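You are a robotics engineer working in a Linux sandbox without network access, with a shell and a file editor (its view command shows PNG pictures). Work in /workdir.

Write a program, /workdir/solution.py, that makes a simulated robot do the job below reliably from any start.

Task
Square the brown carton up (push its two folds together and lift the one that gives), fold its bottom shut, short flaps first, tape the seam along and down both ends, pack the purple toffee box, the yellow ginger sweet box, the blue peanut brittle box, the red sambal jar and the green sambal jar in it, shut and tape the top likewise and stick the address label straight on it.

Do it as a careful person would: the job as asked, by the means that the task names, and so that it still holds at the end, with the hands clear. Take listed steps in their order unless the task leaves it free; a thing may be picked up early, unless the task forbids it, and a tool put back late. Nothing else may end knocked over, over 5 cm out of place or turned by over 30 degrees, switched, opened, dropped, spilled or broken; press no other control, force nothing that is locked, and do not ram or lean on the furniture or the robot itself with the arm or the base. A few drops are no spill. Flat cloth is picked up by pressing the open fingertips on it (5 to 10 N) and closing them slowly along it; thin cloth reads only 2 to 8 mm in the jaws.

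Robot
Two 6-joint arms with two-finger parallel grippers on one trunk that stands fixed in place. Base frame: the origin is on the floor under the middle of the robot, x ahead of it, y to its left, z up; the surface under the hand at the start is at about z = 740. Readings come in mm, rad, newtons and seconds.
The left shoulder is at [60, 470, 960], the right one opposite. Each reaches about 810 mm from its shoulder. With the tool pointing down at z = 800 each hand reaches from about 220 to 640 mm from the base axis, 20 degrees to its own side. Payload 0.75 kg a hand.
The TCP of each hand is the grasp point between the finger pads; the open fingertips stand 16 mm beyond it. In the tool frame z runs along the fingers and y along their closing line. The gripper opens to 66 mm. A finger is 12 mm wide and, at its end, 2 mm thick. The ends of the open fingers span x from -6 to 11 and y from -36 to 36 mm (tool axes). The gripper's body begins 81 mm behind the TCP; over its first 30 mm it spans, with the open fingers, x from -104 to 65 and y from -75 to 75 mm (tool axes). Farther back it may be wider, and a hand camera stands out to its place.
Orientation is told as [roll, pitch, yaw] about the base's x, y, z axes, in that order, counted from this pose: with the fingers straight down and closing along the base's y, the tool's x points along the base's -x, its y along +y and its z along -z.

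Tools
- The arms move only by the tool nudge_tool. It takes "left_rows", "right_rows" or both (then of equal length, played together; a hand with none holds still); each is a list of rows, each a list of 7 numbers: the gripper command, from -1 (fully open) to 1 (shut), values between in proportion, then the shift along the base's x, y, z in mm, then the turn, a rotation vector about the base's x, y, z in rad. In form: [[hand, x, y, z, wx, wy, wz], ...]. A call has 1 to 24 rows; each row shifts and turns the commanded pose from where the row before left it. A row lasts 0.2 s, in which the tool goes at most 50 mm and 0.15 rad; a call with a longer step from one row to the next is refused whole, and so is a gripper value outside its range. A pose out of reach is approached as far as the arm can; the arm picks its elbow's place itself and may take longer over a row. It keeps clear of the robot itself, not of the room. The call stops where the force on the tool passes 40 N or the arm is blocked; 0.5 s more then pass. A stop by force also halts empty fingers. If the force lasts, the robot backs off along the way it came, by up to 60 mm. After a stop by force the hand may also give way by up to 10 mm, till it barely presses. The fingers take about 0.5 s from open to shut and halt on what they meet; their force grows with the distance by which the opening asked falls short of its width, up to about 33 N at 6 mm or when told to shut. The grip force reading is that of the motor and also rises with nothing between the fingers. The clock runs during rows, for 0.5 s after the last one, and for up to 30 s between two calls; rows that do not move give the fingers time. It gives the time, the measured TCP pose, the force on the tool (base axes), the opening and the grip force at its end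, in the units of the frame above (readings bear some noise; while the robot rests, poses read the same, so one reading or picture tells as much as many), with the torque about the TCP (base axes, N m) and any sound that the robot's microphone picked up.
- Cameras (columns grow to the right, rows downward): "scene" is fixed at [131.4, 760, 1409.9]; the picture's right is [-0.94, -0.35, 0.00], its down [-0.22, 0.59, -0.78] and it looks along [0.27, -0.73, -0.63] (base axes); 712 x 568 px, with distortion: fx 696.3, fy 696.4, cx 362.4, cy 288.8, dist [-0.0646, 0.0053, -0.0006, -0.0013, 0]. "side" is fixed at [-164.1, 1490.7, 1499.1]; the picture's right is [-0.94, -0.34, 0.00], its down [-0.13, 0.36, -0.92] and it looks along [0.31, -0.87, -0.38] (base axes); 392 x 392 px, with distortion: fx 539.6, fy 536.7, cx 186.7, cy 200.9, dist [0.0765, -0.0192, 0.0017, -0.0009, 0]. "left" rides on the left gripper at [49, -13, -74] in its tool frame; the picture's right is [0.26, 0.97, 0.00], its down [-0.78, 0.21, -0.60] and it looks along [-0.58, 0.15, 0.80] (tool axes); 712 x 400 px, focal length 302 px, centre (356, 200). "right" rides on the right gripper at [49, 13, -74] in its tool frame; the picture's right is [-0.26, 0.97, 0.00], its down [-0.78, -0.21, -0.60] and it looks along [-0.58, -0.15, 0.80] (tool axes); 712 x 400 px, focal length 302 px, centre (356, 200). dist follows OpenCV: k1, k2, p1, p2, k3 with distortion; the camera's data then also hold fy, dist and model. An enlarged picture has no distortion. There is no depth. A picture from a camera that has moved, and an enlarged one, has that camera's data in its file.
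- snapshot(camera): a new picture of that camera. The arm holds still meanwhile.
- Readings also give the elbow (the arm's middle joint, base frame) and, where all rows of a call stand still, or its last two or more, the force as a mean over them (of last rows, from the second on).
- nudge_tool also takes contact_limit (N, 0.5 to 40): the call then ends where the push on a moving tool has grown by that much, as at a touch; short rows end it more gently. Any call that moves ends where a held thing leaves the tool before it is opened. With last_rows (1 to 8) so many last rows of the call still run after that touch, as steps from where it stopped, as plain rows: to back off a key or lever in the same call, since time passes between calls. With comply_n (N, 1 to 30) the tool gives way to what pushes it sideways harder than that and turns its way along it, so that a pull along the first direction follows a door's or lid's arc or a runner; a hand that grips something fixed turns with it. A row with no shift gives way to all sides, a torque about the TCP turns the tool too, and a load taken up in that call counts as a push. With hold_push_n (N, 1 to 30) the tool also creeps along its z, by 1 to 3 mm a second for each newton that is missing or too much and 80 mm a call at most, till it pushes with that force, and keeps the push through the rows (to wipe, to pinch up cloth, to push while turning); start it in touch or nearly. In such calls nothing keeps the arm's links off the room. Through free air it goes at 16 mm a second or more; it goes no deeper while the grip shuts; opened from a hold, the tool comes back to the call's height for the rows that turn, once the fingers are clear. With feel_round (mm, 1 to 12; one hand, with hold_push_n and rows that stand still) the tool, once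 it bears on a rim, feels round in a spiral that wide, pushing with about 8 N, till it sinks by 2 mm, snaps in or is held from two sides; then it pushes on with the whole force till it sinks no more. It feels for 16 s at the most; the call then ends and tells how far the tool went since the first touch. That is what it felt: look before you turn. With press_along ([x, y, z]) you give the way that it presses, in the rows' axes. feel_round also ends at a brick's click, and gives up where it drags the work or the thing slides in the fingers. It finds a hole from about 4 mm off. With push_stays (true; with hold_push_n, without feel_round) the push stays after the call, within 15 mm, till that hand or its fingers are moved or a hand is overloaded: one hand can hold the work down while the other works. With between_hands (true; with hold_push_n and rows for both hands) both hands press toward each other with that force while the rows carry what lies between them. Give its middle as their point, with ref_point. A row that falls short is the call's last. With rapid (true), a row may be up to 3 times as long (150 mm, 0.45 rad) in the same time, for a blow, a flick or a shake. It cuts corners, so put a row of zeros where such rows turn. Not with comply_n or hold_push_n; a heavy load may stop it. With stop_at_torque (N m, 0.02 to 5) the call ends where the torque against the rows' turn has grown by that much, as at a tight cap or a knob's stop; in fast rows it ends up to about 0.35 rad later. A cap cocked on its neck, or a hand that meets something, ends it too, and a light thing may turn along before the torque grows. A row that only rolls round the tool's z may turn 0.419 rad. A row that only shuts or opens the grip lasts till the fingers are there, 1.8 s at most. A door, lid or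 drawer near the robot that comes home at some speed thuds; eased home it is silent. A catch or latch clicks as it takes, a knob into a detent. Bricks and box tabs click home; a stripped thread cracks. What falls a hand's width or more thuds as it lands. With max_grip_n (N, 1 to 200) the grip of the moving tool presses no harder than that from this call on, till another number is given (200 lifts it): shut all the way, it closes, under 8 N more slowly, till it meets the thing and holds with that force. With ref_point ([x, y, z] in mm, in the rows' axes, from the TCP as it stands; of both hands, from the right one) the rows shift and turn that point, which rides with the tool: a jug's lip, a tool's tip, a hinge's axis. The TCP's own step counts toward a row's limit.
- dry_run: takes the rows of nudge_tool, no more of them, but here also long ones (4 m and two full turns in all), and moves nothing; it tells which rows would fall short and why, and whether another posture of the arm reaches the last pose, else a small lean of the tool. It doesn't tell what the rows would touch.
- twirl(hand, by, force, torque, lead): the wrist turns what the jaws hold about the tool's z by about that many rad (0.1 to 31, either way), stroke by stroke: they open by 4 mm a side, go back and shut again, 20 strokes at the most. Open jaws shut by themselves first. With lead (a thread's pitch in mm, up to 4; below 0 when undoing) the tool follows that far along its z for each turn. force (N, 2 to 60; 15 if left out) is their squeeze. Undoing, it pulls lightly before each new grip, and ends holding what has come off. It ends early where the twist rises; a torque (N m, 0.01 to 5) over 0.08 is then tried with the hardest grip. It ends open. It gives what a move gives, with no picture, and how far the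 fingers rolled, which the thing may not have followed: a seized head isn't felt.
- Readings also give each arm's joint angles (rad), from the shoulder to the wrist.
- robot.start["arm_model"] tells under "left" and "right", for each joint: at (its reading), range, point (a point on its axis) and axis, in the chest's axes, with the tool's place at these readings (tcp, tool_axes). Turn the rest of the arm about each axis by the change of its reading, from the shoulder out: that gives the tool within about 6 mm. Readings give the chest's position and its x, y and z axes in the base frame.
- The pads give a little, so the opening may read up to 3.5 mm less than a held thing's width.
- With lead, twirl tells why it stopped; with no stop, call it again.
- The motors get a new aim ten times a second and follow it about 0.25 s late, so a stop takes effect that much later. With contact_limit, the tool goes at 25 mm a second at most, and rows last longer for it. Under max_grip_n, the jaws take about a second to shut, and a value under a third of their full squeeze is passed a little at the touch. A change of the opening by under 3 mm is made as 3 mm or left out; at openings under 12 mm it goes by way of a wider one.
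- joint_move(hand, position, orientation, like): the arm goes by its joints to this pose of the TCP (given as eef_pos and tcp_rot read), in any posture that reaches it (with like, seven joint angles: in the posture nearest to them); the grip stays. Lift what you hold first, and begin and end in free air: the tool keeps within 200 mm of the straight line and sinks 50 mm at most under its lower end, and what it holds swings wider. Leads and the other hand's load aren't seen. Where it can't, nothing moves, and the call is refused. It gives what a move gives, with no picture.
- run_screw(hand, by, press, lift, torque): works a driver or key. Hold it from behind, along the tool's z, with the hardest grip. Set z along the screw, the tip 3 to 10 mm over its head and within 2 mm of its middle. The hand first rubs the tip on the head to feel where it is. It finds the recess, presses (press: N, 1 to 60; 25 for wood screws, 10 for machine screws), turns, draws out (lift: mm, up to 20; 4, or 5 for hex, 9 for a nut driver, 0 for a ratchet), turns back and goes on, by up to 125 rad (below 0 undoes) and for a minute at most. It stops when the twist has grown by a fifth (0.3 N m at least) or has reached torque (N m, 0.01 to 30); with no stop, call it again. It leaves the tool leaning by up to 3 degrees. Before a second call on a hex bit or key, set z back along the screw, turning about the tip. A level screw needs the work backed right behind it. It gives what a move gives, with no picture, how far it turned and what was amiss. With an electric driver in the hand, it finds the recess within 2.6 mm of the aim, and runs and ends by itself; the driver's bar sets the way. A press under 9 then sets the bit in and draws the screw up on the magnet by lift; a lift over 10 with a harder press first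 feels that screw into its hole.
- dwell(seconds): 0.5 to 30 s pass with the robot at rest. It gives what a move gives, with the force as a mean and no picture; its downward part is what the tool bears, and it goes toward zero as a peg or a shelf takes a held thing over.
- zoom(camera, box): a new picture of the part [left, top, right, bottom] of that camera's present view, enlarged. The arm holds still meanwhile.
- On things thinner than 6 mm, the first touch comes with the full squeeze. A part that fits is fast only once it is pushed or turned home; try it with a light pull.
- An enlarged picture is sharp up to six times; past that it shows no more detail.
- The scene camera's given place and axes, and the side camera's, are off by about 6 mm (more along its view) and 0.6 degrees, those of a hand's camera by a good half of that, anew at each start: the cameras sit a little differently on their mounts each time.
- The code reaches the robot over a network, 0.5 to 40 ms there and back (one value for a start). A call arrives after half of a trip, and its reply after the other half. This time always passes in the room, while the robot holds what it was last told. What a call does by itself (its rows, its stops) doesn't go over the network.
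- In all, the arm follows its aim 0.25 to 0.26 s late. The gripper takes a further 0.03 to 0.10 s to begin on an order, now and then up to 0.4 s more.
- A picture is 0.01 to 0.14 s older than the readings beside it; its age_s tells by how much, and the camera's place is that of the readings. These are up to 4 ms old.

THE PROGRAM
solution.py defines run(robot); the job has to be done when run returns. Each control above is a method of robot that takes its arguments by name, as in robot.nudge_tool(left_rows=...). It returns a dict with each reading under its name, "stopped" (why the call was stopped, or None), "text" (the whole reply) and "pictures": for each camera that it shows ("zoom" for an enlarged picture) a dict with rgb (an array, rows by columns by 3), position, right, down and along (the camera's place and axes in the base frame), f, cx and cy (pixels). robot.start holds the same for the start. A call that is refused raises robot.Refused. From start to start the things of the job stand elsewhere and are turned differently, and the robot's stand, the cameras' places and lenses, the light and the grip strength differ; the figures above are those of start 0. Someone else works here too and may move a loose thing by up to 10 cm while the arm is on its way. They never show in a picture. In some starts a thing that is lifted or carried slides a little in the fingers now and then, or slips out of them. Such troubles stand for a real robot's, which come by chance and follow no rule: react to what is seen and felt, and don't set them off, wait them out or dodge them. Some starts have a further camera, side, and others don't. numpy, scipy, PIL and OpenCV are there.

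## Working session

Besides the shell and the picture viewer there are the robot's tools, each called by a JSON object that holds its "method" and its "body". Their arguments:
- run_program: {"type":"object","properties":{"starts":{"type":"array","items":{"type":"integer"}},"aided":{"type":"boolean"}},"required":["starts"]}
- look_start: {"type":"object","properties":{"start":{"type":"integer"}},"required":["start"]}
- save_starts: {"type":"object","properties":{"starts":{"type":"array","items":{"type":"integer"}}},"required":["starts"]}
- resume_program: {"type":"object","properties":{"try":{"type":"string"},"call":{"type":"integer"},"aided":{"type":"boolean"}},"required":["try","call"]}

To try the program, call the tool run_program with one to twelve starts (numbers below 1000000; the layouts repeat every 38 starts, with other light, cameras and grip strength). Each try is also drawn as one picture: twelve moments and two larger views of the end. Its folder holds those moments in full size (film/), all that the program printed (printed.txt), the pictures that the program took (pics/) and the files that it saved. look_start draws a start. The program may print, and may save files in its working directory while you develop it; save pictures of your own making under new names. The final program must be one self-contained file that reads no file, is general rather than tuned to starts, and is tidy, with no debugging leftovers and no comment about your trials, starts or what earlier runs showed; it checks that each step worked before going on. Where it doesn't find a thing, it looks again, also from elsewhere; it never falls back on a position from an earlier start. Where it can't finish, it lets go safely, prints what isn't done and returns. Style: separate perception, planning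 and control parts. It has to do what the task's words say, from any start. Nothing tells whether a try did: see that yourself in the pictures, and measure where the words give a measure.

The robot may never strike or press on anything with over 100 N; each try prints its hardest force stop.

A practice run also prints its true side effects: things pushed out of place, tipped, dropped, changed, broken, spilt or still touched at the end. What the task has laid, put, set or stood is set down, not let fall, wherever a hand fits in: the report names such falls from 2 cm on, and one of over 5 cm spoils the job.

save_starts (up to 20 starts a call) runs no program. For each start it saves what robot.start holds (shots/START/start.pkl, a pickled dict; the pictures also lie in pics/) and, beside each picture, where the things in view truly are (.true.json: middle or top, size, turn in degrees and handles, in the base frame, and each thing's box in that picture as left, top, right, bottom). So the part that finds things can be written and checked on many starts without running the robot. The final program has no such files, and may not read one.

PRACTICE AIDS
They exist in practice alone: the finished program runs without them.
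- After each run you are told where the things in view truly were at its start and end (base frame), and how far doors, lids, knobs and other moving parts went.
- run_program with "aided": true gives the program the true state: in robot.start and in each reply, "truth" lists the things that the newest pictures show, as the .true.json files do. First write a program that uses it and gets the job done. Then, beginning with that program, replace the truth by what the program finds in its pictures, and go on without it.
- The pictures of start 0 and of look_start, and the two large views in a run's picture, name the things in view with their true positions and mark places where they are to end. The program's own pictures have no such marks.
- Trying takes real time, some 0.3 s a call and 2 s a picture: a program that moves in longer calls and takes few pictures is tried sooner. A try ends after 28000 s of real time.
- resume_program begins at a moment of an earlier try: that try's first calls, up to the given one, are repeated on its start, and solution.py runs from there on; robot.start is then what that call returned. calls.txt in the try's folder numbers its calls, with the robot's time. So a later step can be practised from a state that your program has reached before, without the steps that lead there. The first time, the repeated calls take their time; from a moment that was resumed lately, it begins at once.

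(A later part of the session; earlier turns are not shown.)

```bash
cd /workdir && cat src/32_hands.py && cat src/58_move.py && cat src/52_square.py
```

```text
class FoldHands:
    """Poses of the two hands at the folds of the flat carton; u runs from the left fold to the right one.

    The right hand leans so that its outer fingertip is `bite` lower than the inner one, which lies on the carton.
    """

    GAP = 30

    def __init__(self, left, right, blank, bite):
        self.left, self.right = left, right
        self.u = heading(BLANK_YAW + wrap(blank.yaw - BLANK_YAW, np.pi))
        self.v, self.steep = cross(Z, self.u), np.arccos(bite / self.GAP) / DEG
        left.point = vec(2.5, -2 * np.sign(self.stop(Z)[1][:, 1] @ self.u), 16)
        right.point = vec(2.5, self.GAP / 2 * np.sign(self.lifter(Z)[1][:, 1] @ self.u), 16)

    def stop(self, point, slope=52):
        return placed(point, frame(mix(self.u, -Z, slope * DEG), x=-self.v), self.left.point)

    def lifter(self, point, slope=None, lean=0):
        axes = frame(mix(-self.u, -Z, (slope or self.steep) * DEG), x=-self.v)
        return placed(point, rot(self.u * lean * DEG) @ axes, self.right.point)

    def on_arc(self, hinge, degrees, more=0):
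        return self.lifter(hinge + mix(self.u, Z, degrees * DEG) * (2 * HALF_WIDTH + more),
                           np.interp(degrees, (45, 90), (72, 83)), np.interp(degrees, (90, 135), (0, -18)))


def flap_carrying(carton, point):
    """The pose that pinches the open carton's back flap, and the path from there that stands the carton at the point."""
    s, tipped, turn = carton.axes[:, 0], np.arccos(min(1.0, carton.axes[2, 2])), wrap(WORK_YAW - carton.yaw)
    hinge, onward, normal = carton.flap(3, 0.0)
    grasp, path = (hinge + onward * 64 + normal * BOARD / 2 - s * 35, frame(mix(-onward, s, 37 * DEG), x=-s)), []
    for t in np.linspace(0, 1, 16)[1:]:
        lean = np.interp(t, (0.1, 0.75), (tipped, 0))
        height = (HALF_WIDTH + BOARD) * np.sin(lean) + (HALF_HEIGHT + FLAP) * np.cos(lean) + np.interp(t, (0, 0.1, 0.75, 1), (0, 30, 30, 14))
        centre = at_height(carton.centre + (point - carton.centre) * t, TABLE + height)
        turning = rot_z(np.interp(t, (0.4, 1), (0, turn))) @ rot(s * (lean - tipped))
        path.append(shifted(turned(grasp, turning, carton.centre), centre - carton.centre))
    return grasp, path


class FlapHand:
    """Poses in which a fingertip lies on the outer face of one of the carton's upper flaps.

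    `stances` tells, for some angles of the flap, how far the hand leans outward and along the hinge. With a gap,
    the flap begins between the fingers; without, the shut fingers push with their edge.
    """

    def __init__(self, arm, carton, k, gap, offset, stances, flip=1):
        self.arm, self.carton, self.k, self.gap, self.offset, self.flip = arm, carton, k, gap, offset, flip
        self.stances, self.degrees = np.transpose(stances), carton.upper[k] / DEG - 12
        self.radii = (0, 90), (66, 66)

    def pose(self, degrees, radius=None, lean=None):
        hinge, onward, normal = self.carton.flap(self.k, degrees * DEG)
        _, outward, along = self.carton.side(self.k)
        usual, slant = (np.interp(degrees, self.stances[0], row) for row in self.stances[1:])
        down = -Z - outward * np.tan((usual if lean is None else lean) * DEG) - along * np.tan(slant * DEG)
        spot = hinge + onward * (radius or np.interp(degrees, *self.radii)) + normal * BOARD + along * self.offset
        if self.gap:
            return placed(spot, frame(down, y=outward * self.flip), vec(2.5, self.flip * self.gap / 2, 16))
        return placed(spot, frame(down, x=-outward), vec(np.interp(degrees, (50, 100), (10, -5)), 0, 16))

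    def resistance(self, degrees):
        """The force that the hand has to exert."""
        return -self.carton.flap(self.k, degrees * DEG)[2] * (4.5 if self.k in SHORT else 7.0)



class GunHand:
    """Poses of the tool that holds the tape gun."""

    BALLS = np.array([(20, 0, 29, 45), (35, 9, 29, 56), (-110, -17, 29, 22), (-145, -17, 29, 18), (100, -25, 29, 35), (141, -50, 29, 28)])

    def __init__(self, arm, seat):
        self.seat = seat
        arm.hold(np.c_[seat[0] + self.BALLS[:, :3] @ seat[1].T, self.BALLS[:, 3]], 4.6, seat[0] + seat[1] @ ROLLER)

    def lying(self, gun):
        return chained(gun.pose, inverse(self.seat))

    def rolling(self, carton, along, up, degrees):
        """The roller is over the seam's line, and the gun points down, turned by `degrees` toward the far end."""
        s = carton.axes[:, 0]
        x, y = mix(-Z, s, degrees * DEG), mix(s, Z, degrees * DEG)
        return chained(placed(carton.at(along, 0, up), np.column_stack([x, y, cross(x, y)]), ROLLER), inverse(self.seat))


def on_its_nose(pose, side, degrees, pitch, way_round):
    """The pose of the tool that holds the gun by the end of its handle and has raised that by these degrees.

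    `side` is 1 for a gun that lies upside down and -1 for one that is upright.
    """
    grip = vec(145, 17 * side, 0) + rot_y(degrees * DEG) @ vec(-245, 0, 22 - 2 * side)
    return chained(pose, (grip, frame(mix(-Z, X, pitch * DEG), y=Y * way_round)))


def righting_ways(place, home, home_yaw):
    """Ways, as (cost, [above, at, ...], None), that hang the overturned gun up, turn it round and lay it down near its home."""
    gun, obstacles = place.gun, place.obstacles(place.gun)[1:]
    room = np.array([(x, y, 30) for x in range(-160, 230, 38) for y in (-65, 0, 65)])
    rests = []
    for x, y, turn in itertools.product(range(-90, 31, 30), range(-210, 121, 30), (0, -25, 25)):
        rest = home + (x, y, 0), rot_z(home_yaw + turn * DEG)
        points = rest[0] + room @ rest[1].T
        if min((points[:, :2] - place.low).min() + 50, *(other.distance(points).min() for other in obstacles)) > 12:
            rests.append((np.hypot(x, y) / 150 + abs(turn) / 50, rest, home_yaw + turn * DEG))
    for (cost, rest, yaw), pitch, way_round, more in itertools.product(sorted(rests, key=lambda r: r[0])[:6], (0, 25), (1, -1), (0, -2 * np.pi)):
        lifting = [on_its_nose(gun.pose, 1, degrees, pitch * (1 - degrees / 80), way_round) for degrees in (0, 15, 30, 45, 60, 80)]
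        laying = [on_its_nose(rest, -1, degrees, np.interp(degrees, (0, 60), (25, 45)), -way_round) for degrees in (70, 55, 40, 25, 12, 0)]
        hung, turn = at_height(lifting[-1][0], TABLE + 300), (yaw - gun.yaw + np.pi) % (2 * np.pi) + more
        turning = [(hung + (at_height(laying[0][0], hung[2]) - hung) * t, rot_z(turn * t) @ lifting[-1][1]) for t in np.linspace(0, 1, 7)]
        yield cost + abs(turn) / 6, [shifted(lifting[0], Z * 75), *lifting, *turning, (turning[-1][0], laying[0][1]), *laying], (rest[0], yaw)


def anchor_pose(carton):
    """Where the shut left fingers hold the carton down and leave the seam free."""
    s, n = carton.axes[:, 0], carton.axes[:, 1]
    return placed(carton.at(-45, 60, TOP), frame(-Z - n * 0.85 + s * 0.25, y=n), TIP)


class Clamp:
    """Poses in which the hands squeeze the long walls: two fingertips of the left hand against one of the right."""

    def __init__(self, along, up):
        self.spot = vec(along, 0, up)

    def left(self, pose, pitch, away=0.0):
        centre, axes = pose
        n = axes[:, 1]
        return placed(centre + axes @ self.spot + n * (HALF_WIDTH + BOARD + 3 + away),
                      frame(mix(-n, -axes[:, 2], pitch * DEG), y=-axes[:, 0]), TIP)

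    def right(self, pose, away=0.0):
        centre, axes = pose
        n = axes[:, 1]
        return placed(centre + axes @ self.spot - n * (HALF_WIDTH + BOARD + 3 + away),
                      frame(mix(mix(n, cross(Z, n), 22 * DEG), -Z, 40 * DEG), x=cross(Z, n)), TIP)


def level_pose(point, across, roll=0.0):
    """A frame at the point whose y is `across`, with its far end turned up by the roll."""
    return point, frame(Z, y=across) @ rot_y(-roll)


def rolling_pitch(point, roll):
    """How far the left hand leans while it rolls the carton: hardly, so that its pads bear, until it has to keep off the table."""
    return np.interp(point[2] - TABLE, (68, 112), (26 if roll < np.pi / 2 else -13, 5))


def way_to_rest(carton, roll):
    """The carton's rest, upright if can be, that the hands reach from their present roll; and their roll there."""
    for rest in np.array((0, 180, 90, -90)) * DEG:
        beyond = wrap(roll + rest - carton.roll - np.pi / 2)
        if abs(beyond) < 130 * DEG and (rest or abs(beyond) > 38 * DEG):
            return carton.resting(rest), np.pi / 2 + np.clip(beyond, -110 * DEG, 110 * DEG)


FLOOR = TABLE + 2 * BOARD


class Slot:
    """A place in the carton. The hand is too wide to come down upright beside a wall.

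    So it leans toward the middle: along the seam by the way it has taken the thing, and across it by tilting the
    thing, which rocks back when it is let go. It comes down `spare` beyond the place, with its camera toward `facing`.
    """

    def __init__(self, along, across, tilt, lean, spare, facing, on=None):
        self.along, self.across, self.tilt, self.lean = along, across, tilt * DEG, lean * DEG
        self.spare, self.facing, self.on = spare, facing, on

    def way(self, carton, thing, held, level, aside=0.0):
        """Tool poses above the carton, on its floor before the place, and at the place."""
        s, n = carton.axes[:, 0], carton.axes[:, 1]
        axes = rot_z(carton.yaw) @ held[1].T
        axes = axes if axes[:, 0] @ s * self.facing > 0 else rot_z(np.pi) @ axes
        height = (thing.size[1] * np.sin(self.tilt) + thing.size[2] * np.cos(self.tilt)) / 2
        middle, tilt = at_height(carton.at(self.along, self.across, 0), level + height), s * self.tilt * np.sign(self.across)
        at = placed(middle, rot(tilt) @ axes, held[0] + held[1][:, 2] * thing.size[2] / 2)
        offset = s * self.spare + n * (aside - (at[0] - at[1][:, 2] * 85 - carton.centre) @ n)
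        above = shifted(turned(at, rot(-tilt * 0.8), middle), offset + Z * (205 + FLOOR - level))
        return [above] + [shifted(at, offset + Z * lift) for lift in (120, 22, 7)] + [shifted(at, Z * 3), at]


SLOTS = {"red": Slot(-87, 37, 22, 24, 8, -1), "green": Slot(-87, -37, 22, 24, 8, -1), "purple": Slot(-2, 30, 19, 0, 12, 1),
         "blue": Slot(0, -42, 24, 0, 12, 1), "yellow": Slot(-12, 40, 22, 0, 0, -1, "purple")}


class LabelHand:
    """Poses of the tool that pinches one end of the label, which hangs from the fingertips by its free length."""

    PITCH, DROOP, BITE, FREE = 35 * DEG, 12 * DEG, 12.0, 102.0

    def __init__(self, turn, flip):
        self.axes = frame(mix(X, -Z, self.PITCH), y=Z * flip) @ rot_y(turn * DEG)

    def pose(self, tip, onward, steeper=0):
        return placed(tip, frame(Z, x=onward) @ rot_y(steeper * DEG) @ self.axes, TIP)

    def taking(self, label, onward):
        at = self.pose(label.place + Z * (label.size[2] + 3) - onward * (label.size[1] / 2 - self.BITE), onward)
        return [shifted(at, -onward * 35), at]

    def laying(self, end, onward):
        """From above the place, by way of the free end's first touch at `end`, until the label lies flat."""
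        arc = [end + mix(-onward, Z, angle) * (self.FREE - 2) for angle in np.linspace(self.PITCH + self.DROOP, 3 * DEG, 7)]
        return [self.pose(tip, onward) for tip in [arc[0] + Z * 40, arc[0] + Z * 12] + arc]

    def load(self):
        return np.array([(*(TIP + self.axes.T @ (mix(X, -Z, self.PITCH + self.DROOP) * r)), 40) for r in (30, 80)])


def label_ways(place):
    """Ways, as (cost, [before, at], hand), to the end of the label that sticks out of the feeder."""
    return [(abs(turn) / 25, hand.taking(place.label, place.behind_label()), hand) for turn in (0, 15, -15, 30, -30)
            for flip in (1, -1) for hand in [LabelHand(turn, flip)]]


WORK_PLACES = [vec(x, y, TABLE) for x, y in ((405, -90), (390, -80), (375, -70), (390, -45), (372, -45), (360, -25))]
WORK_YAW = -38 * DEG


def choose_work_place(place):
    """The first place for shutting the carton at which the tape gun and the hand that takes the label have room."""
    def room(point):
        carton = Carton(point + Z * (HALF_HEIGHT + BOARD), rot_z(WORK_YAW), np.pi / 2).changed(upper=np.pi / 2, lower=np.pi / 2)
        gun = np.array([carton.at(along, across, -20) for along in (124, 170, 215) for across in (-40, 0, 40)])
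        hand = max(min(hand_clearance(pose, 40, [carton]) for pose in poses) for _, poses, _ in label_ways(place))
        return min(place.feeder().distance(gun).min(), hand - 15, 15)

    return max(WORK_PLACES, key=room)



FOLD_ZONE = Block((395, 0, TABLE), (310, 520, 400))


def way_out_for_gun(place):
    """The least shift that takes the tape gun away from the flat carton's right fold and not against anything else."""
    gun = place.gun
    points = np.vstack([*gun.layers[0][0], drum(ROLLER, 2 * ROLLER_RADIUS, 48)]) @ rot_z(gun.yaw).T + gun.place
    others = [other for other in (place.feeder(), place.clutter) if other is not None]

    def cost(shift):
        room = min(other.distance(points + shift).min() for other in others)
        return norm(shift) + 3 * max(0, -FOLD_ZONE.distance(points + shift).min()) + 10 * max(0, 15 - room) * shift.any()

    return min((vec(x, y, 0) for x in range(-40, 41, 20) for y in range(0, -200, -10)), key=cost)

    def squeeze(self, clamp, poses, pitches, newtons):
        """Moves the carton through poses while the hands press against it."""
        n = poses[-1][1][:, 1]
        self.rig.follow({self.left: [clamp.left(pose, pitch) for pose, pitch in zip(poses, pitches)],
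                         self.right: [clamp.right(pose) for pose in poses]},
                        20, brace={self.left: -n * newtons, self.right: n * newtons}, learn=False)
        DEV.cl(poses[-1])
        if abs((self.left.where - self.right.where) @ n - 2 * (HALF_WIDTH + BOARD + 3)) > 18:
            raise Slip("the carton is not between the hands")

    def take_carton(self, clamp, pose, pitch):
        rig, left, right = self.rig, self.left, self.right
        left.open_to(66)
        right.open_to(0)
        for arm, before in ((left, clamp.left(pose, pitch, 25)), (right, clamp.right(pose, 25))):
            rig.go(arm, best_way(arm, [(0, [before], None)])[2], self.place.obstacles(), 15)
        rig.settle(left, right, within=3.5, tries=2)
        rig.follow({left: [clamp.left(pose, pitch)], right: [clamp.right(pose)]}, 10, learn=False)
        self.squeeze(clamp, [pose], [pitch], 10)

    def leave_carton(self, across):
        self.rig.follow({arm: [shifted(arm.aim, -across * arm.sign * away) for away in (2, 25)] for arm in self.rig.arms}, 10, learn=False)

    def slide_carton(self, point, yaw, newtons):
        """Slides the carton over the table between the hands until it is seen at its place."""
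        for more in (0, 4, 7, 9):
            carton = self.place.carton
            start = level_pose(carton.centre, carton.axes[:, 1])
            end = at_height(point, carton.centre[2]), rot_z(yaw)
            if norm(start[0] - end[0]) < 20 and norm(rotvec(end[1] @ start[1].T)) < 6 * DEG:
                return
            clamp, way = Clamp(-45, 14 if carton.centre[2] < TABLE + 80 else -14), [blend(start, end, t / 6) for t in range(1, 7)]
            with contextlib.suppress(Slip, Touch):
                self.take_carton(clamp, start, 42)
                for part in (way[:3], way[3:]):
                    self.squeeze(clamp, part, [42] * 3, newtons + more)
                    carton.centre, carton.axes = chained(part[-1], chained(inverse(start), carton.pose))
                    start = part[-1]
            self.leave_carton(start[1][:, 1])
            self.watch()
            self.see_carton(reach=20)
        raise Trouble("the carton could not be slid to its place")

    def roll_carton(self):
        """Lifts the carton about its centre of weight and turns it toward upright; looks how it hangs before it sets it down."""
        carton, clamp = self.place.carton, Clamp(0, 0)
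        grip, across, high = carton.at(*BALANCE), carton.axes[:, 1], PACK_PLACE + Z * 192
        roll = 0.0 if carton.axes[2, 2] < -0.5 else np.pi / 2
        end = roll - carton.roll if roll else np.pi

        def move(points, rolls):
            self.squeeze(clamp, [level_pose(p, across, r) for p, r in zip(points, rolls)], list(map(rolling_pitch, points, rolls)), 17)

        self.take_carton(clamp, level_pose(grip, across, roll), rolling_pitch(grip, roll))
        move([at_height(grip, high[2])], [roll])
        across = heading(PACK_YAW + np.pi / 2)
        for rolls in np.split(np.linspace(roll, end, 13)[1:], 4):
            move([high] * 3, rolls)
        carton.centre, carton.axes = placed(high, rot_z(PACK_YAW), BALANCE)
        hanging = carton.swung(self.eyes.look_all())
        DEV.say('hangs', hanging.roll / DEG, hanging.share, hanging.at(*BALANCE) - high)
        if hanging.score <= 0:
            raise Slip("the carton is not between the hands")
        self.place.carton, last = way_to_rest(hanging, end)
        rolls = np.linspace(end, last, int(abs(last - end) / 0.25) + 2)
        move([high] * len(rolls), rolls)
        low = high + Z * (self.place.carton.at(*BALANCE) - hanging.at(*BALANCE))
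        move([low + Z * 44], [last])
        move([low + Z * 20, low + Z * 8, low - Z * 3], [last] * 3)

    def turn_over(self):
        """Turns the carton onto its taped bottom."""
        self.slide_carton(PACK_PLACE, PACK_YAW, 11)
        carton = self.place.carton
        carton.axes, carton.corner = carton.axes @ rot_y(np.pi), np.pi - carton.corner
        carton.upper, carton.lower = carton.lower, carton.upper
        for _ in range(4):
            with contextlib.suppress(Slip, Touch):
                self.roll_carton()
            self.leave_carton(carton.axes[:, 1])
            self.watch()
            views = self.eyes.look_all()
            carton = self.see_carton([self.place.carton.resting(k * np.pi / 2) for k in (0, 1, -1)], views, reach=20)
            carton = self.place.carton = carton.right_way_up(views)
            if carton.axes[2, 2] > 0.9:
                return self.slide_carton(PACK_PLACE, PACK_YAW, 11)
        raise Trouble("the carton could not be turned over")

    def bring_back(self):
        """Slides the packed carton to where the hands can shut and tape it."""
        self.watch()
        self.see_carton()
        self.slide_carton(self.work, WORK_YAW, 15)

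    def square_up(self):
        """Pushes the folds together, lifts the one that gives and bends the creases on until they rest square."""
        for bite in (4.0, 5.0, 3.2, 4.4, 5.6):
            self.place_blank()
            hands = FoldHands(self.left, self.right, self.place.blank, bite)
            try:
                opened = self.open_blank(hands)
                if opened:
                    self.bend_over(hands)
            except Touch:
                opened = False
                self.rig.line({arm: shifted(arm.now, Z * 70 + hands.u * 25 * arm.sign) for arm in self.rig.arms}, 15)
            self.left.point = self.right.point = TIP
            if opened:
                self.watch()
                self.see_carton(corner=True, reach=20)
                return
        raise Trouble("the flat carton would not open")

    def open_blank(self, hands):
        """The left fingertips are a stop for one fold; the right outer fingertip bites into the other and lifts it."""
        rig, left, right, u = self.rig, self.left, self.right, hands.u
        left.open_to(0)
        right.open_to(hands.GAP)
        a, b = self.place.blank.place - u * 216, self.place.blank.place + u * 218 + Z * 3.5
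        for arm, pose in ((left, hands.stop(a + Z * 45)), (right, hands.lifter(b + Z * 45))):
            rig.go(arm, best_way(arm, [(0, [pose], None)])[2], self.place.obstacles(), 12)
        rig.line({left: hands.stop(a + Z * 14), right: hands.lifter(b + Z * 14)})
        rig.settle(left, right, within=2.5, tries=2)
        rig.follow({left: [hands.stop(a)], right: [hands.lifter(b)]})
        rig.press({left: (-Z, 4.5), right: (-Z, 4.5)})
        a = left.where
        b = at_height(a + u * 412, right.where[2])
        rig.ease(left, right)
        span = 0.0
        for lift, newtons in ((0, 6), (0, 12), (0, 19), (10, 20), (22, 19), (40, 15), (60, 12), (78, 9)):
            rig.follow({left: [hands.stop(a)], right: [hands.lifter(b + Z * lift, hands.steep - lift / 8)]}, 6,
                       {left: (-Z, 6), right: (-u, newtons)}, {left: u * (newtons - 3), right: -Z * 5 * (lift == 0)})
            DEV.sq('l', lift, right.miss)
            span = span if lift else norm(right.where - left.where)
            if span < 394:
                break
        else:
            if norm(right.where - left.where) < span - 4.5:
                return True
            rig.follow({right: [hands.lifter(b + u * 4 + Z * 6)]}, 10)
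        rig.line({arm: shifted(arm.now, Z * 70 + u * 15 * arm.sign) for arm in rig.arms})
        return False

    def bend_over(self, hands):
        """Raises the short walls and leans them well past upright, so that they spring back square."""
        rig, left, right, u = self.rig, self.left, self.right, hands.u
        a = left.where
        hinge = a + u * 2 * HALF_LENGTH + Z * BOARD
        done = np.arctan2(right.where[2] - hinge[2], (right.where - hinge) @ u) / DEG
        rig.ease(left, right)
        for degrees in (43, 56, 68, 80, 90):
            arc = np.linspace(done, degrees, 3)[1:]
            shifts = [u * np.interp(t, (38, 86), (0, 115)) for t in arc]
            radial = mix(u, Z, degrees * DEG)
            rig.follow({right: [hands.on_arc(hinge + s, t) for t, s in zip(arc, shifts)],
                        left: [hands.stop(a + s + Z * np.interp(t, (30, 43), (2, 7)), np.interp(t, (40, 80), (52, 43)))
                               for t, s in zip(arc, shifts)]},
                       10, {right: (-radial, 8)}, {left: u * 8, right: cross(radial, hands.v) * degrees / 22})
            DEV.sq('a', degrees, right.miss)
            done = degrees
        hinge = at_height(left.where + u * 2 * HALF_LENGTH, hinge[2])
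        for degrees in (96, 112):
            radial = mix(u, Z, degrees * DEG)
            rig.follow({right: [hands.on_arc(hinge, degrees)]}, 10, {right: (-radial, 15)}, {right: cross(radial, hands.v) * 5})
            if degrees < 100:
                rig.follow({left: [shifted(left.aim, Z * 15 - u * 50), shifted(left.aim, Z * 110 - u * 160)]}, 35)
            DEV.sq('a', degrees, right.miss)
        for degrees in (124, 134, 134):
            rig.follow({right: [hands.on_arc(hinge, degrees)]}, 10, brace={right: -Z * 13})
            hinge = hinge - flat(right.miss)
            DEV.sq('a', degrees, right.miss)
        rig.wait(4)
        rig.follow({right: [hands.on_arc(hinge, t, more) for t, more in ((125, 2), (112, 6), (100, 12), (90, 25), (90, 90))]}, 12)
        centre = at_height(hinge - u * HALF_LENGTH, TABLE + BOARD + HALF_WIDTH)
        self.place.carton = Carton(centre, np.column_stack([u, Z, -hands.v]), np.pi / 2)

    def see_carton(self, guesses=None, views=None, **options):
        """Fits the carton, or the best of several guesses at how it rests, to new pictures."""
        views = views or self.eyes.look_all()
        for more in ({}, {"reach": 45}):
            best = max((guess.fitted(views, **{**options, **more}) for guess in guesses or [self.place.carton]), key=lambda c: c.score)
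            if best.score > 0:
                self.place.carton = best
                DEV.seen()
                return best
        raise Trouble("the carton was not seen where it should be")
```

```bash
cd /workdir && cat src/40_control.py && cat src/24_carton.py
```

```text
# ======================================================================================================
# Control
# ======================================================================================================

STIFFNESS = vec(80, 260, 215, 55, 100, 22) * 1000
TORQUE_NOISE = vec(400, 600, 800, 200, 700, 50)
FRICTION = vec(0.23, 0.6, 0.47, 0.16, 0.13, 0.28) * DEG
SAG = vec(0, 0.69, 0.69, 0.67, 0.4, 0) * DEG
OVERTRAVEL = vec(0, 0, 0.13, 0, 0, 0)


class Arm(Kinematics):
    """An arm with its readings and with what it has been told. `point` is the spot of the tool that is steered."""

    def __init__(self, side):
        super().__init__(side)
        self.side, self.point = side, TIP
        self.q = self.sent = self.goal = self.last = None
        self.bias, self.sense = np.zeros(6), np.zeros(6)
        self.depth = self.effort = 0.0
        self.grip = -1.0
        self.width = self.squeeze = 0.0
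        self.force, self.torque = np.zeros(3), np.zeros(3)
        self.load, self.weight, self.held_width, self.source = np.zeros((0, 4)), 0.0, 0.0, None

    def read(self, reply):
        self.q = np.delete(np.array(reply[self.side + "_joint angles"], float), 2)
        self.width, self.squeeze = reply[self.side + "_grip_width"], reply[self.side + "_finger_force"]
        self.force, self.torque = vec(*reply[self.side + "_contact_force"]), vec(*reply[self.side + "_wrist_torque"]) * 1000

    def forget_aim(self):
        self.sent, self.goal, self.last = self.q.copy(), self.q.copy(), self.q.copy()
        self.bias, self.depth, self.effort = np.zeros(6), 0.0, 0.0

    def hold(self, load, weight=0.0, point=TIP):
        """Notes what the fingers hold, as balls in the tool's frame, and where they took it."""
        self.load, self.weight, self.point = load, weight, point
        self.held_width, self.source = self.held_width or self.width, self.source or self.aim

    def unload(self):
        self.load, self.weight, self.point, self.held_width, self.source = np.zeros((0, 4)), 0.0, TIP, 0.0, None

    def open_to(self, gap):
        self.grip = float(np.clip(1 - gap / 33, -1, 1))

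    @property
    def now(self):
        return self.pose(self.q)

    @property
    def aim(self):
        return self.pose(self.goal)

    @property
    def where(self):
        p, axes = self.now
        return p + axes @ self.point

    @property
    def miss(self):
        """From where the steered point is to where it should be."""
        p, axes = self.aim
        return p + axes @ self.point - self.where

    def levers(self, q, local):
        """How a point of the tool moves with each joint."""
        p, tool, elbow, wrist, axes = self.chain(q)
        return np.cross(axes, p + tool @ local - [self.shoulder, self.shoulder, elbow, wrist, wrist, wrist])

    def load_torques(self, q):
        return self.levers(q, self.load[0, :3])[:, 2] * self.weight if self.weight else 0.0

    def command(self, q, force=np.zeros(3)):
        """The angles to ask for so that the soft joints come to q, against their friction and a force to exert."""
        self.sense = np.clip(self.sense + (q + self.bias - self.last) / (0.25 * DEG), -1, 1)
        self.last = q + self.bias
        weights = np.r_[self.levers(q, -Z * WRIST)[:3, 2] / FOREARM, self.levers(q, 0 * Z)[3:, 2] / WRIST]
        torques = self.levers(q, self.point) @ force + self.load_torques(q)
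        return np.clip(self.last + SAG * weights + self.sense * FRICTION + torques / STIFFNESS, JOINT_LOW - OVERTRAVEL, JOINT_HIGH)

    @property
    def felt(self):
        """The force on the steered point. With a long load it is best told from the joints that have least friction."""
        if not self.weight:
            return self.force
        torques = self.levers(self.q, 0 * Z) @ self.force + np.array(self.chain(self.q)[4]) @ self.torque + self.load_torques(self.q)
        levers = self.levers(self.q, self.point) / TORQUE_NOISE[:, None]
        return np.linalg.solve(levers.T @ levers + np.eye(3) / 16, levers.T @ (torques / TORQUE_NOISE))

    def correct(self, push=None):
        """Learns from the last move. Along a push the aim follows the tool, and the force is corrected instead."""
        goal, miss = self.goal, self.miss
        if push is not None:
            along, newtons = push
            self.depth = float(np.clip(-miss @ along, -40, 40))
            self.effort = float(np.clip(self.effort + 0.5 * (newtons + self.felt @ along), -8, 6))
            aside = miss + along * self.depth
            goal = self.nearest(goal, shifted(self.aim, along * self.depth - aside / max(1, norm(aside) / 3)), self.point)
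        elif self.force @ unit(miss + 1e-9) < -22:
            return
        self.bias = np.clip(self.bias + 0.7 * (goal - self.q), -0.1, 0.1)


class Rig:
    """Both arms. The joints are soft, so every call ends with a correction for the next one."""

    def __init__(self, robot):
        self.robot = robot
        self.left, self.right = self.arms = [Arm(side) for side in SIDES]
        self.heard = ""
        self.take(robot.start)
        self.regain(*self.arms)

    def other(self, arm):
        return self.right if arm is self.left else self.left

    def take(self, reply):
        for arm in self.arms:
            arm.read(reply)
        self.heard += "".join(line for line in reply["text"].split("\n") if line.startswith("heard"))

    def wait(self, seconds):
        self.take(self.robot.dwell(seconds=seconds))

    def send(self, arm, q):
        """Sets an arm's commanded pose outright; rows only tell by how much it changes."""
        p, axes = arm.read_pose(q)
        angles = Rotation.from_matrix(axes * (-1, 1, -1)).as_euler("xyz")
        with contextlib.suppress(self.robot.Refused):
            for _ in range(2):
                reply = self.robot.joint_move(hand=arm.side, position=p.tolist(), orientation=angles.tolist(), like=np.insert(q, 2, 0).tolist())
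                self.take(reply)
                arm.sent = q
                if not reply["stopped"]:
                    return

    def regain(self, *arms):
        """Tells the arms to be where they are."""
        for arm in arms:
            arm.forget_aim()
            self.send(arm, arm.command(arm.q))

    def play(self, ways, pace, tries=3, **options):
        """Takes the arms through their joint waypoints together, at `pace` mm a row at most."""
        steps = {arm: [arm.sent] for arm in ways}
        for goals in zip(*ways.values()):
            count = max(self._row_count(arm, steps[arm][-1], q, pace) for arm, q in zip(ways, goals))
            for arm, q in zip(ways, goals):
                steps[arm] += list(np.linspace(steps[arm][-1], q, count + 1)[1:])
        for first in range(0, len(next(iter(steps.values()))) - 1, 24):
            rows = {}
            for arm in ways:
                poses = [arm.read_pose(q) for q in steps[arm][first:first + 25]]
                rows[arm.side + "_rows"] = [[arm.grip, *map(float, b[0] - a[0]), *map(float, rotvec(b[1] @ a[1].T))]
                                            for a, b in zip(poses, poses[1:])]
                arm.sent = steps[arm][first:first + 25][-1]
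            reply = self.robot.nudge_tool(**rows, **options)
            self.take(reply)
            stopped = reply["stopped"] or ""
            slip = re.search(r"row (\d+) .(\w+) hand.: the held thing left", stopped)
            short = re.search(r"row (\d+): [^;]*; short by (?!0\.)", reply["text"])
            empty = [arm for arm in ways if arm.width < 0.4 * arm.held_width - 0.5 or slip and slip[2] == arm.side and len(arm.load)]
            if not stopped and not short and not empty:
                continue
            aims = {arm: (arm.goal, arm.bias) for arm in ways}
            self.regain(*ways)
            for arm in self.arms if stopped else ():
                if arm not in ways:
                    self.send(arm, arm.sent)
            if empty:
                empty[0].unload()
                raise Slip("the " + empty[0].side + " hand has lost what it held")
            if stopped and not slip or not tries:
                raise Touch("an arm could not go on: " + (stopped or "it is at the end of its reach"))
            for arm in ways:
                arm.goal, arm.bias = aims[arm]
            inset = 0.03 * (4 - tries) * (not slip)
            rest = {arm: np.clip(steps[arm][first + int((slip or short)[1]):], JOINT_LOW - OVERTRAVEL + inset, JOINT_HIGH - inset)
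                    for arm in ways}
            return self.play(rest, pace, tries - 1, **options)

    @staticmethod
    def _row_count(arm, a, b, pace):
        poses = [arm.read_pose(q) for q in np.linspace(a, b, 9)]
        need = max(max(norm(n[0] - p[0]) / pace, norm(rotvec(n[1] @ p[1].T)) / min(0.14, pace / 200))
                   for p, n in zip(poses, poses[1:]))
        return max(1, int(np.ceil(8 * need)), int(np.ceil(np.abs(a - b).max() / 0.2)))

    def swing(self, ways, pace=46):
        """Moves through free air by joint waypoints."""
        for arm, way in ways.items():
            arm.bias, arm.depth, arm.effort, arm.goal = arm.bias * (0, 0.4, 0.4, 0, 0, 0), 0.0, 0.0, way[-1]
        self.play({arm: [arm.command(q) for q in way] for arm, way in ways.items()}, pace)
        for arm in ways:
            if norm(arm.miss) > 25:
                DEV.say('stale', arm.side, arm.miss)
                self.send(arm, arm.sent)
            arm.correct()

    def follow(self, paths, pace=25, push=None, brace=None, learn=True, **options):
        """Moves the tools through poses.

        `push` maps an arm to a direction and the force to keep along it, `brace` to a force that it will have to exert.
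        """
        push, brace, ways = push or {}, brace or {}, {arm: [] for arm in paths}
        for arm, poses in paths.items():
            along, newtons = push.get(arm, (np.zeros(3), 0.0))
            if arm not in push:
                arm.depth = arm.effort = 0.0
            for pose in poses:
                arm.goal = arm.nearest(arm.goal, pose, arm.point)
                deeper = arm.nearest(arm.goal, shifted(pose, along * arm.depth), arm.point)
                ways[arm].append(arm.command(deeper, along * (newtons + arm.effort) + brace.get(arm, 0)))
        self.play(ways, pace, **options)
        for arm in paths if learn else ():
            arm.correct(push.get(arm))

    def line(self, goals, pace=25, push=None, brace=None, **options):
        """Moves the tools straight to their poses."""
        count = max(max(norm(pose[0] - arm.aim[0]) / 40, norm(rotvec(pose[1] @ arm.aim[1].T)) / 0.25)
                    for arm, pose in goals.items())
        shares = np.linspace(0, 1, int(count) + 2)[1:]
        self.follow({arm: [blend(arm.aim, pose, t) for t in shares] for arm, pose in goals.items()}, pace, push, brace, **options)

    def feel(self, arm, pose, newtons):
        """Moves a tool straight to a pose unless it meets something; tells whether it got there."""
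        try:
            self.line({arm: pose}, contact_limit=newtons)
        except Touch:
            return False
        return True

    def settle(self, *arms, within=2.0, tries=4):
        """Corrects until the tools are where they should be."""
        for _ in range(tries):
            off = [arm for arm in arms if norm(arm.miss) > within or np.abs(arm.goal - arm.q).max() > within / 60]
            if not off:
                return
            self.follow({arm: [arm.aim] for arm in off})

    def press(self, push, tries=4):
        """Pushes the tools on from where they should be until they bear on something."""
        for _ in range(tries):
            before = {arm: arm.depth for arm in push}
            self.follow({arm: [arm.aim] for arm in push}, push=push)
            if all(abs(arm.depth - before[arm]) < 1.5 for arm in push):
                return

    @staticmethod
    def ease(*arms):
        """Ends the arms' pushes: their aims stay where the pushes have taken the tools."""
        for arm in arms:
            arm.goal = arm.nearest(arm.goal, shifted(arm.aim, -arm.miss), arm.point)
            arm.depth = arm.effort = 0.0

    def set_fingers(self, gaps, newtons=200):
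        """Opens or shuts fingers while the tools stand still."""
        for arm, gap in gaps.items():
            arm.open_to(gap)
        self.play({arm: [arm.sent] * (2 if newtons == 200 else 5) for arm in gaps}, 25, max_grip_n=newtons)
        if 0 in gaps.values():
            self.wait(0.5)

    def go(self, arm, q, obstacles, wanted=35.0, pace=46):
        """Takes an arm round the obstacles and the other arm to these joint angles."""
        other = self.other(arm)
        self.swing({arm: plan_route(arm, np.asarray(q, float), obstacles, arm_balls(other, other.q), wanted)}, pace)


class Eyes:
    """The cameras, with what is known of their errors."""

    def __init__(self, rig):
        self.rig, self.errors, self.gains = rig, {}, {}

    def look(self, source):
        arm = dict(zip(SIDES, self.rig.arms)).get(source)
        view = View(self.rig.robot.snapshot(camera=source)["pictures"][source], source, arm, self.gains.get(source, 1.0))
        if self.errors:
            view.place, view.axes = view.corrected(self.errors[source], arm)
        return view

    def look_all(self):
        return [self.look(source) for source in ("scene",) + SIDES]

    def calibrate(self, views):
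        """Learns the errors of cameras and joints from the views and corrects these; returns points seen in them."""
        arms = dict(zip(SIDES, self.rig.arms))
        self.gains = {source: white_balance([v for v in views if v.source == source]) for source in ("scene",) + SIDES}
        for view in views:
            view.colours = sort_colours(view.rgb * self.gains[view.source])
        calibration = Calibration(views, arms)
        if calibration.agree.sum() < 200:
            raise Trouble("the pictures have too little in common to calibrate the arms")
        self.errors = calibration.errors
        for view in views:
            view.place, view.axes = view.corrected(self.errors[view.source], arms.get(view.source))
        for side, arm in arms.items():
            arm.zero = self.errors[side][6:]
        return calibration.points


BOARD, HALF_LENGTH, HALF_WIDTH, HALF_HEIGHT, FLAP = 3.7, 120.0, 85.0, 50.5, 85.0
END, TOP = HALF_LENGTH + BOARD, HALF_HEIGHT + 2.5
SHORT, LONG = (0, 1), (2, 3)
BALANCE = vec(7, 0, 16)
CARD_LIKING = liking(card=1, orange=0.3, red=0, yellow=0, purple=0, green=0, blue=-0.3, other=-0.3)
ACROSS_TAPE = np.arange(-66, 66.1, 2.0)


def redness(view, grid):
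    """For each row of points across a seam, how much redder its middle is than its sides, as tape makes it."""
    rgb = view.rgb_at(grid).astype(np.float32) + 5
    red = np.ma.masked_array(np.log(rgb[..., 0] / rgb[..., 1]), ~np.isin(view.colours_at(grid), (CARD, ORANGE, OTHER)))
    middle, beside = (np.ma.median(red[:, part], axis=1) for part in (abs(ACROSS_TAPE) < 13, abs(ACROSS_TAPE) > 37))
    return (middle - beside).filled(0)


class Carton:
    """The carton as twelve boards. Its x runs along the seam and its z toward the flaps that count as upper.

    Sides 0 and 1 are the short ones at -x and +x, sides 2 and 3 the long ones at -y and +y. `corner` is the
    angle from x to the short walls. A flap's angle is 0 when it is in line with its wall and 90 degrees when shut.
    """

    def __init__(self, centre, axes, corner):
        self.centre, self.axes, self.corner = centre, axes, corner
        self.upper, self.lower = np.zeros(4), np.zeros(4)
        self.score = self.share = 0.0

    @property
    def yaw(self):
        return np.arctan2(self.axes[1, 0], self.axes[0, 0])

    @property
    def pose(self):
        return self.centre, self.axes

    def at(self, along, across, up):
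        return self.centre + self.axes @ vec(along, across, up)

    def side(self, k):
        """The middle of a wall's inner face, its outward normal and the direction along it."""
        sign, long, short = 2 * (k % 2) - 1, self.axes[:, 0], self.axes @ heading(self.corner)
        if k in SHORT:
            return self.centre + long * sign * HALF_LENGTH, cross(short, self.axes[:, 2]) * sign, short
        return self.centre + short * sign * HALF_WIDTH, self.axes[:, 1] * sign, long

    def flap(self, k, angle, end=1):
        """The middle of a flap's hinge, the direction to its free edge and the normal of its outer face."""
        middle, outward, _ = self.side(k)
        up = self.axes[:, 2] * end
        return middle + up * (HALF_HEIGHT - 3.5 * (k in SHORT)), mix(up, -outward, angle), mix(outward, up, angle)

    def boards(self):
        """The middles of the boards, their axes (as rows) and their sizes."""
        boards = []
        for k in range(4):
            middle, outward, along = self.side(k)
            span = 2 * (HALF_WIDTH if k in SHORT else HALF_LENGTH)
            boards.append((middle + outward * BOARD / 2, (along, self.axes[:, 2], outward), (span, 2 * HALF_HEIGHT, BOARD)))
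            for end, angles in ((1, self.upper), (-1, self.lower)):
                hinge, onward, normal = self.flap(k, angles[k], end)
                boards.append((hinge + onward * FLAP / 2 + normal * BOARD / 2, (along, onward, normal),
                               (span - 12 * (k in SHORT), FLAP, BOARD)))
        return (np.array(part) for part in zip(*boards))

    def parts(self):
        middles, axes, sizes = self.boards()
        return middles[:, None] + (box_corners(1.0)[None] * sizes[:, None]) @ axes

    def distance(self, points):
        middles, axes, sizes = self.boards()
        beyond = np.abs(np.einsum("bij,bnj->bni", axes, points[None] - middles[:, None])) - sizes[:, None] / 2
        return (np.linalg.norm(np.maximum(beyond, 0), axis=2) + np.minimum(beyond.max(axis=2), 0)).min(axis=0)

    def changed(self, shift=(0, 0, 0), turn=0.0, corner=0.0, upper=0.0, lower=0.0):
        other = Carton(self.centre + shift, rot_z(turn) @ self.axes, self.corner + corner)
        if abs(self.axes[2, 1]) > 0.9:
            other.centre = at_height(other.centre, TABLE + BOARD + HALF_WIDTH * np.sin(other.corner))
        other.upper, other.lower = self.upper + upper, self.lower + lower
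        return other

    def fitted(self, views, corner=False, flaps=(), reach=12.0):
        """The carton moved on the table, and bent where that is asked for, until its outline suits the views."""
        evidence, flaps = Evidence(views, CARD_LIKING), list(flaps)

        def variant(values):
            upper, values = np.zeros(4), np.r_[values, np.zeros(5)]
            upper[flaps] = values[3 + corner:][:len(flaps)]
            return self.changed(flat(values), values[2], values[3] * corner, upper)

        values = best_values(lambda v: evidence.score(variant(v).parts()), np.zeros(3), (reach, reach, reach / 120))
        steps = np.r_[4, 4, 0.03, [0.08] * corner, [0.15] * len(flaps)]
        if len(steps) > 3:
            values = best_values(lambda v: evidence.score(variant(v).parts()), np.r_[values, 0 * steps[3:]], steps, 5.0, 3)
        return variant(values).rated(evidence)

    def rated(self, evidence):
        pixels, self.share = evidence.support(self.parts())
        self.score = evidence.score(self.parts()) * (pixels > 3000 and self.share > 0.85)
        return self

    def rolled(self, angle, about, shift=0.0):
        """The carton with its far end turned up by the angle."""
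        other = self.changed()
        other.centre, other.axes = shifted(turned(self.pose, rot(-self.axes[:, 1] * angle), about), shift)
        return other

    @property
    def roll(self):
        """The angle by which the far end has been turned up from upright."""
        return np.arctan2(self.axes[:, 2] @ cross(Z, self.axes[:, 1]), self.axes[2, 2])

    def resting(self, roll):
        """The carton on the table at this roll."""
        other = self.rolled(roll - self.roll, self.at(*BALANCE))
        other.centre[2] += TABLE - other.parts()[..., 2].min()
        return other

    def settled(self, lying):
        """The open carton on the table, on a long wall or on its lower flaps."""
        height = BOARD + HALF_WIDTH if lying else FLAP + HALF_HEIGHT
        return Carton(at_height(self.centre, TABLE + height), rot_z(self.yaw) @ rot(X * lying * np.pi / 2), self.corner)

    def swung(self, views):
        """The carton that hangs between the hands, turned until its outline suits the views."""
        evidence, along = Evidence(views, CARD_LIKING), cross(self.axes[:, 1], Z)

        def variant(values):
            return self.rolled(values[0], self.at(*BALANCE), along * values[1] + Z * values[2])

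        def score(values):
            return evidence.score(variant(values).parts())

        start = max((vec(angle * DEG, 0, 0) for angle in range(0, 360, 10)), key=score)
        return variant(best_values(score, start, (0.1, 5, 5), 30.0)).rated(evidence)

    def holds(self, thing, view):
        """Tells whether a view from above shows the thing's colour through the opening.

        In the brown light within, yellow is told only by its hue against that of the card.
        """
        window, mask = view.outline(np.array([slab(Z * HALF_HEIGHT, (2 * HALF_LENGTH - 10, 2 * HALF_WIDTH - 10, 0))]) @ self.axes.T + self.centre)
        colours = view.colours[window][mask > 0]
        seen = colours == thing.colour
        if thing.colour == YELLOW and CARD in colours:
            hue, strength, value = (part[window][mask > 0] for part in hues(view.rgb))
            seen |= (hue > np.median(hue[colours == CARD]) + 5) & (hue < 68) & (strength > 150) & (value > 60)
        DEV.say('holds', seen.sum())
        return seen.sum() > 300

    def grid(self, along, across, up):
        """Points of the carton's frame in rows and columns; one of the coordinates is a single number."""
        return self.centre + np.stack(np.meshgrid(along, across, up, indexing="ij"), -1).squeeze() @ self.axes.T

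    def bare_faces(self, near, far):
        """Where views of the two ends show no tape: on the near wall (-1), the top (0) or the far wall (1)."""
        top = np.max([redness(view, self.grid(np.arange(-108, 109, 6.0), ACROSS_TAPE, TOP)) for view in (near, far)], axis=0)
        walls = {end: redness(view, self.grid(END * end, ACROSS_TAPE, vec(14, 18, 32, 36)).swapaxes(0, 1))
                 for end, view in ((-1, near), (1, far))}
        DEV.say('tape', np.round(top * 100).astype(int), {k: np.round(v * 100) for k, v in walls.items()})
        return [face for face, red in {0: top, **walls}.items() if np.maximum(red[1:], red[:-1]).min() < 0.06]

    def right_way_up(self, views):
        """With only its bottom shut, the carton has the same outline when it is turned end over end; the tape tells which it is."""
        def tape(grid):
            return max(np.median(redness(view, grid)) for view in views)

        if abs(self.axes[2, 2]) > 0.9:
            return self.resting(np.pi * (tape(self.resting(np.pi).grid(np.arange(-108, 109, 6.0), ACROSS_TAPE, -TOP)) > 0.075))
        twins = self, self.rolled(np.pi, self.at(0, 0, FLAP / 2))
        return max(twins, key=lambda twin: tape(twin.grid(END * twin.axes[2, 0], ACROSS_TAPE, np.arange(-42, -15, 4.0)).swapaxes(0, 1)))

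    def on_seam(self, view):
        """The carton moved sideways and turned so that its seam is where a view from close above shows it."""
        along, across = np.arange(-100, 116, 2.0), np.arange(-36, 36, 0.5)
        grid = self.grid(along, across, TOP)
        shade = np.log(view.rgb_at(grid).mean(axis=2) + 10)
        card = np.isin(view.colours_at(grid), (CARD, ORANGE))
        ridge = np.minimum(np.roll(shade, 7, 1), np.roll(shade, -7, 1)) - shade
        ridge = cv2.blur(np.clip(ridge, 0, 0.5) * np.roll(card, 9, 1) * np.roll(card, -9, 1), (3, 1))
        lines = [(offset, slope) for offset in np.arange(-16, 16, 0.5) for slope in np.arange(-0.1, 0.1, 0.004)]
        scores = [ridge[np.arange(len(along)), np.searchsorted(across, offset + slope * along - 0.25)].mean() for offset, slope in lines]
        offset, slope = lines[int(np.argmax(scores))]
        DEV.say('seam', offset, slope / DEG, max(scores))
        return self.changed(self.axes[:, 1] * offset, slope) if max(scores) > 0.05 else self
```

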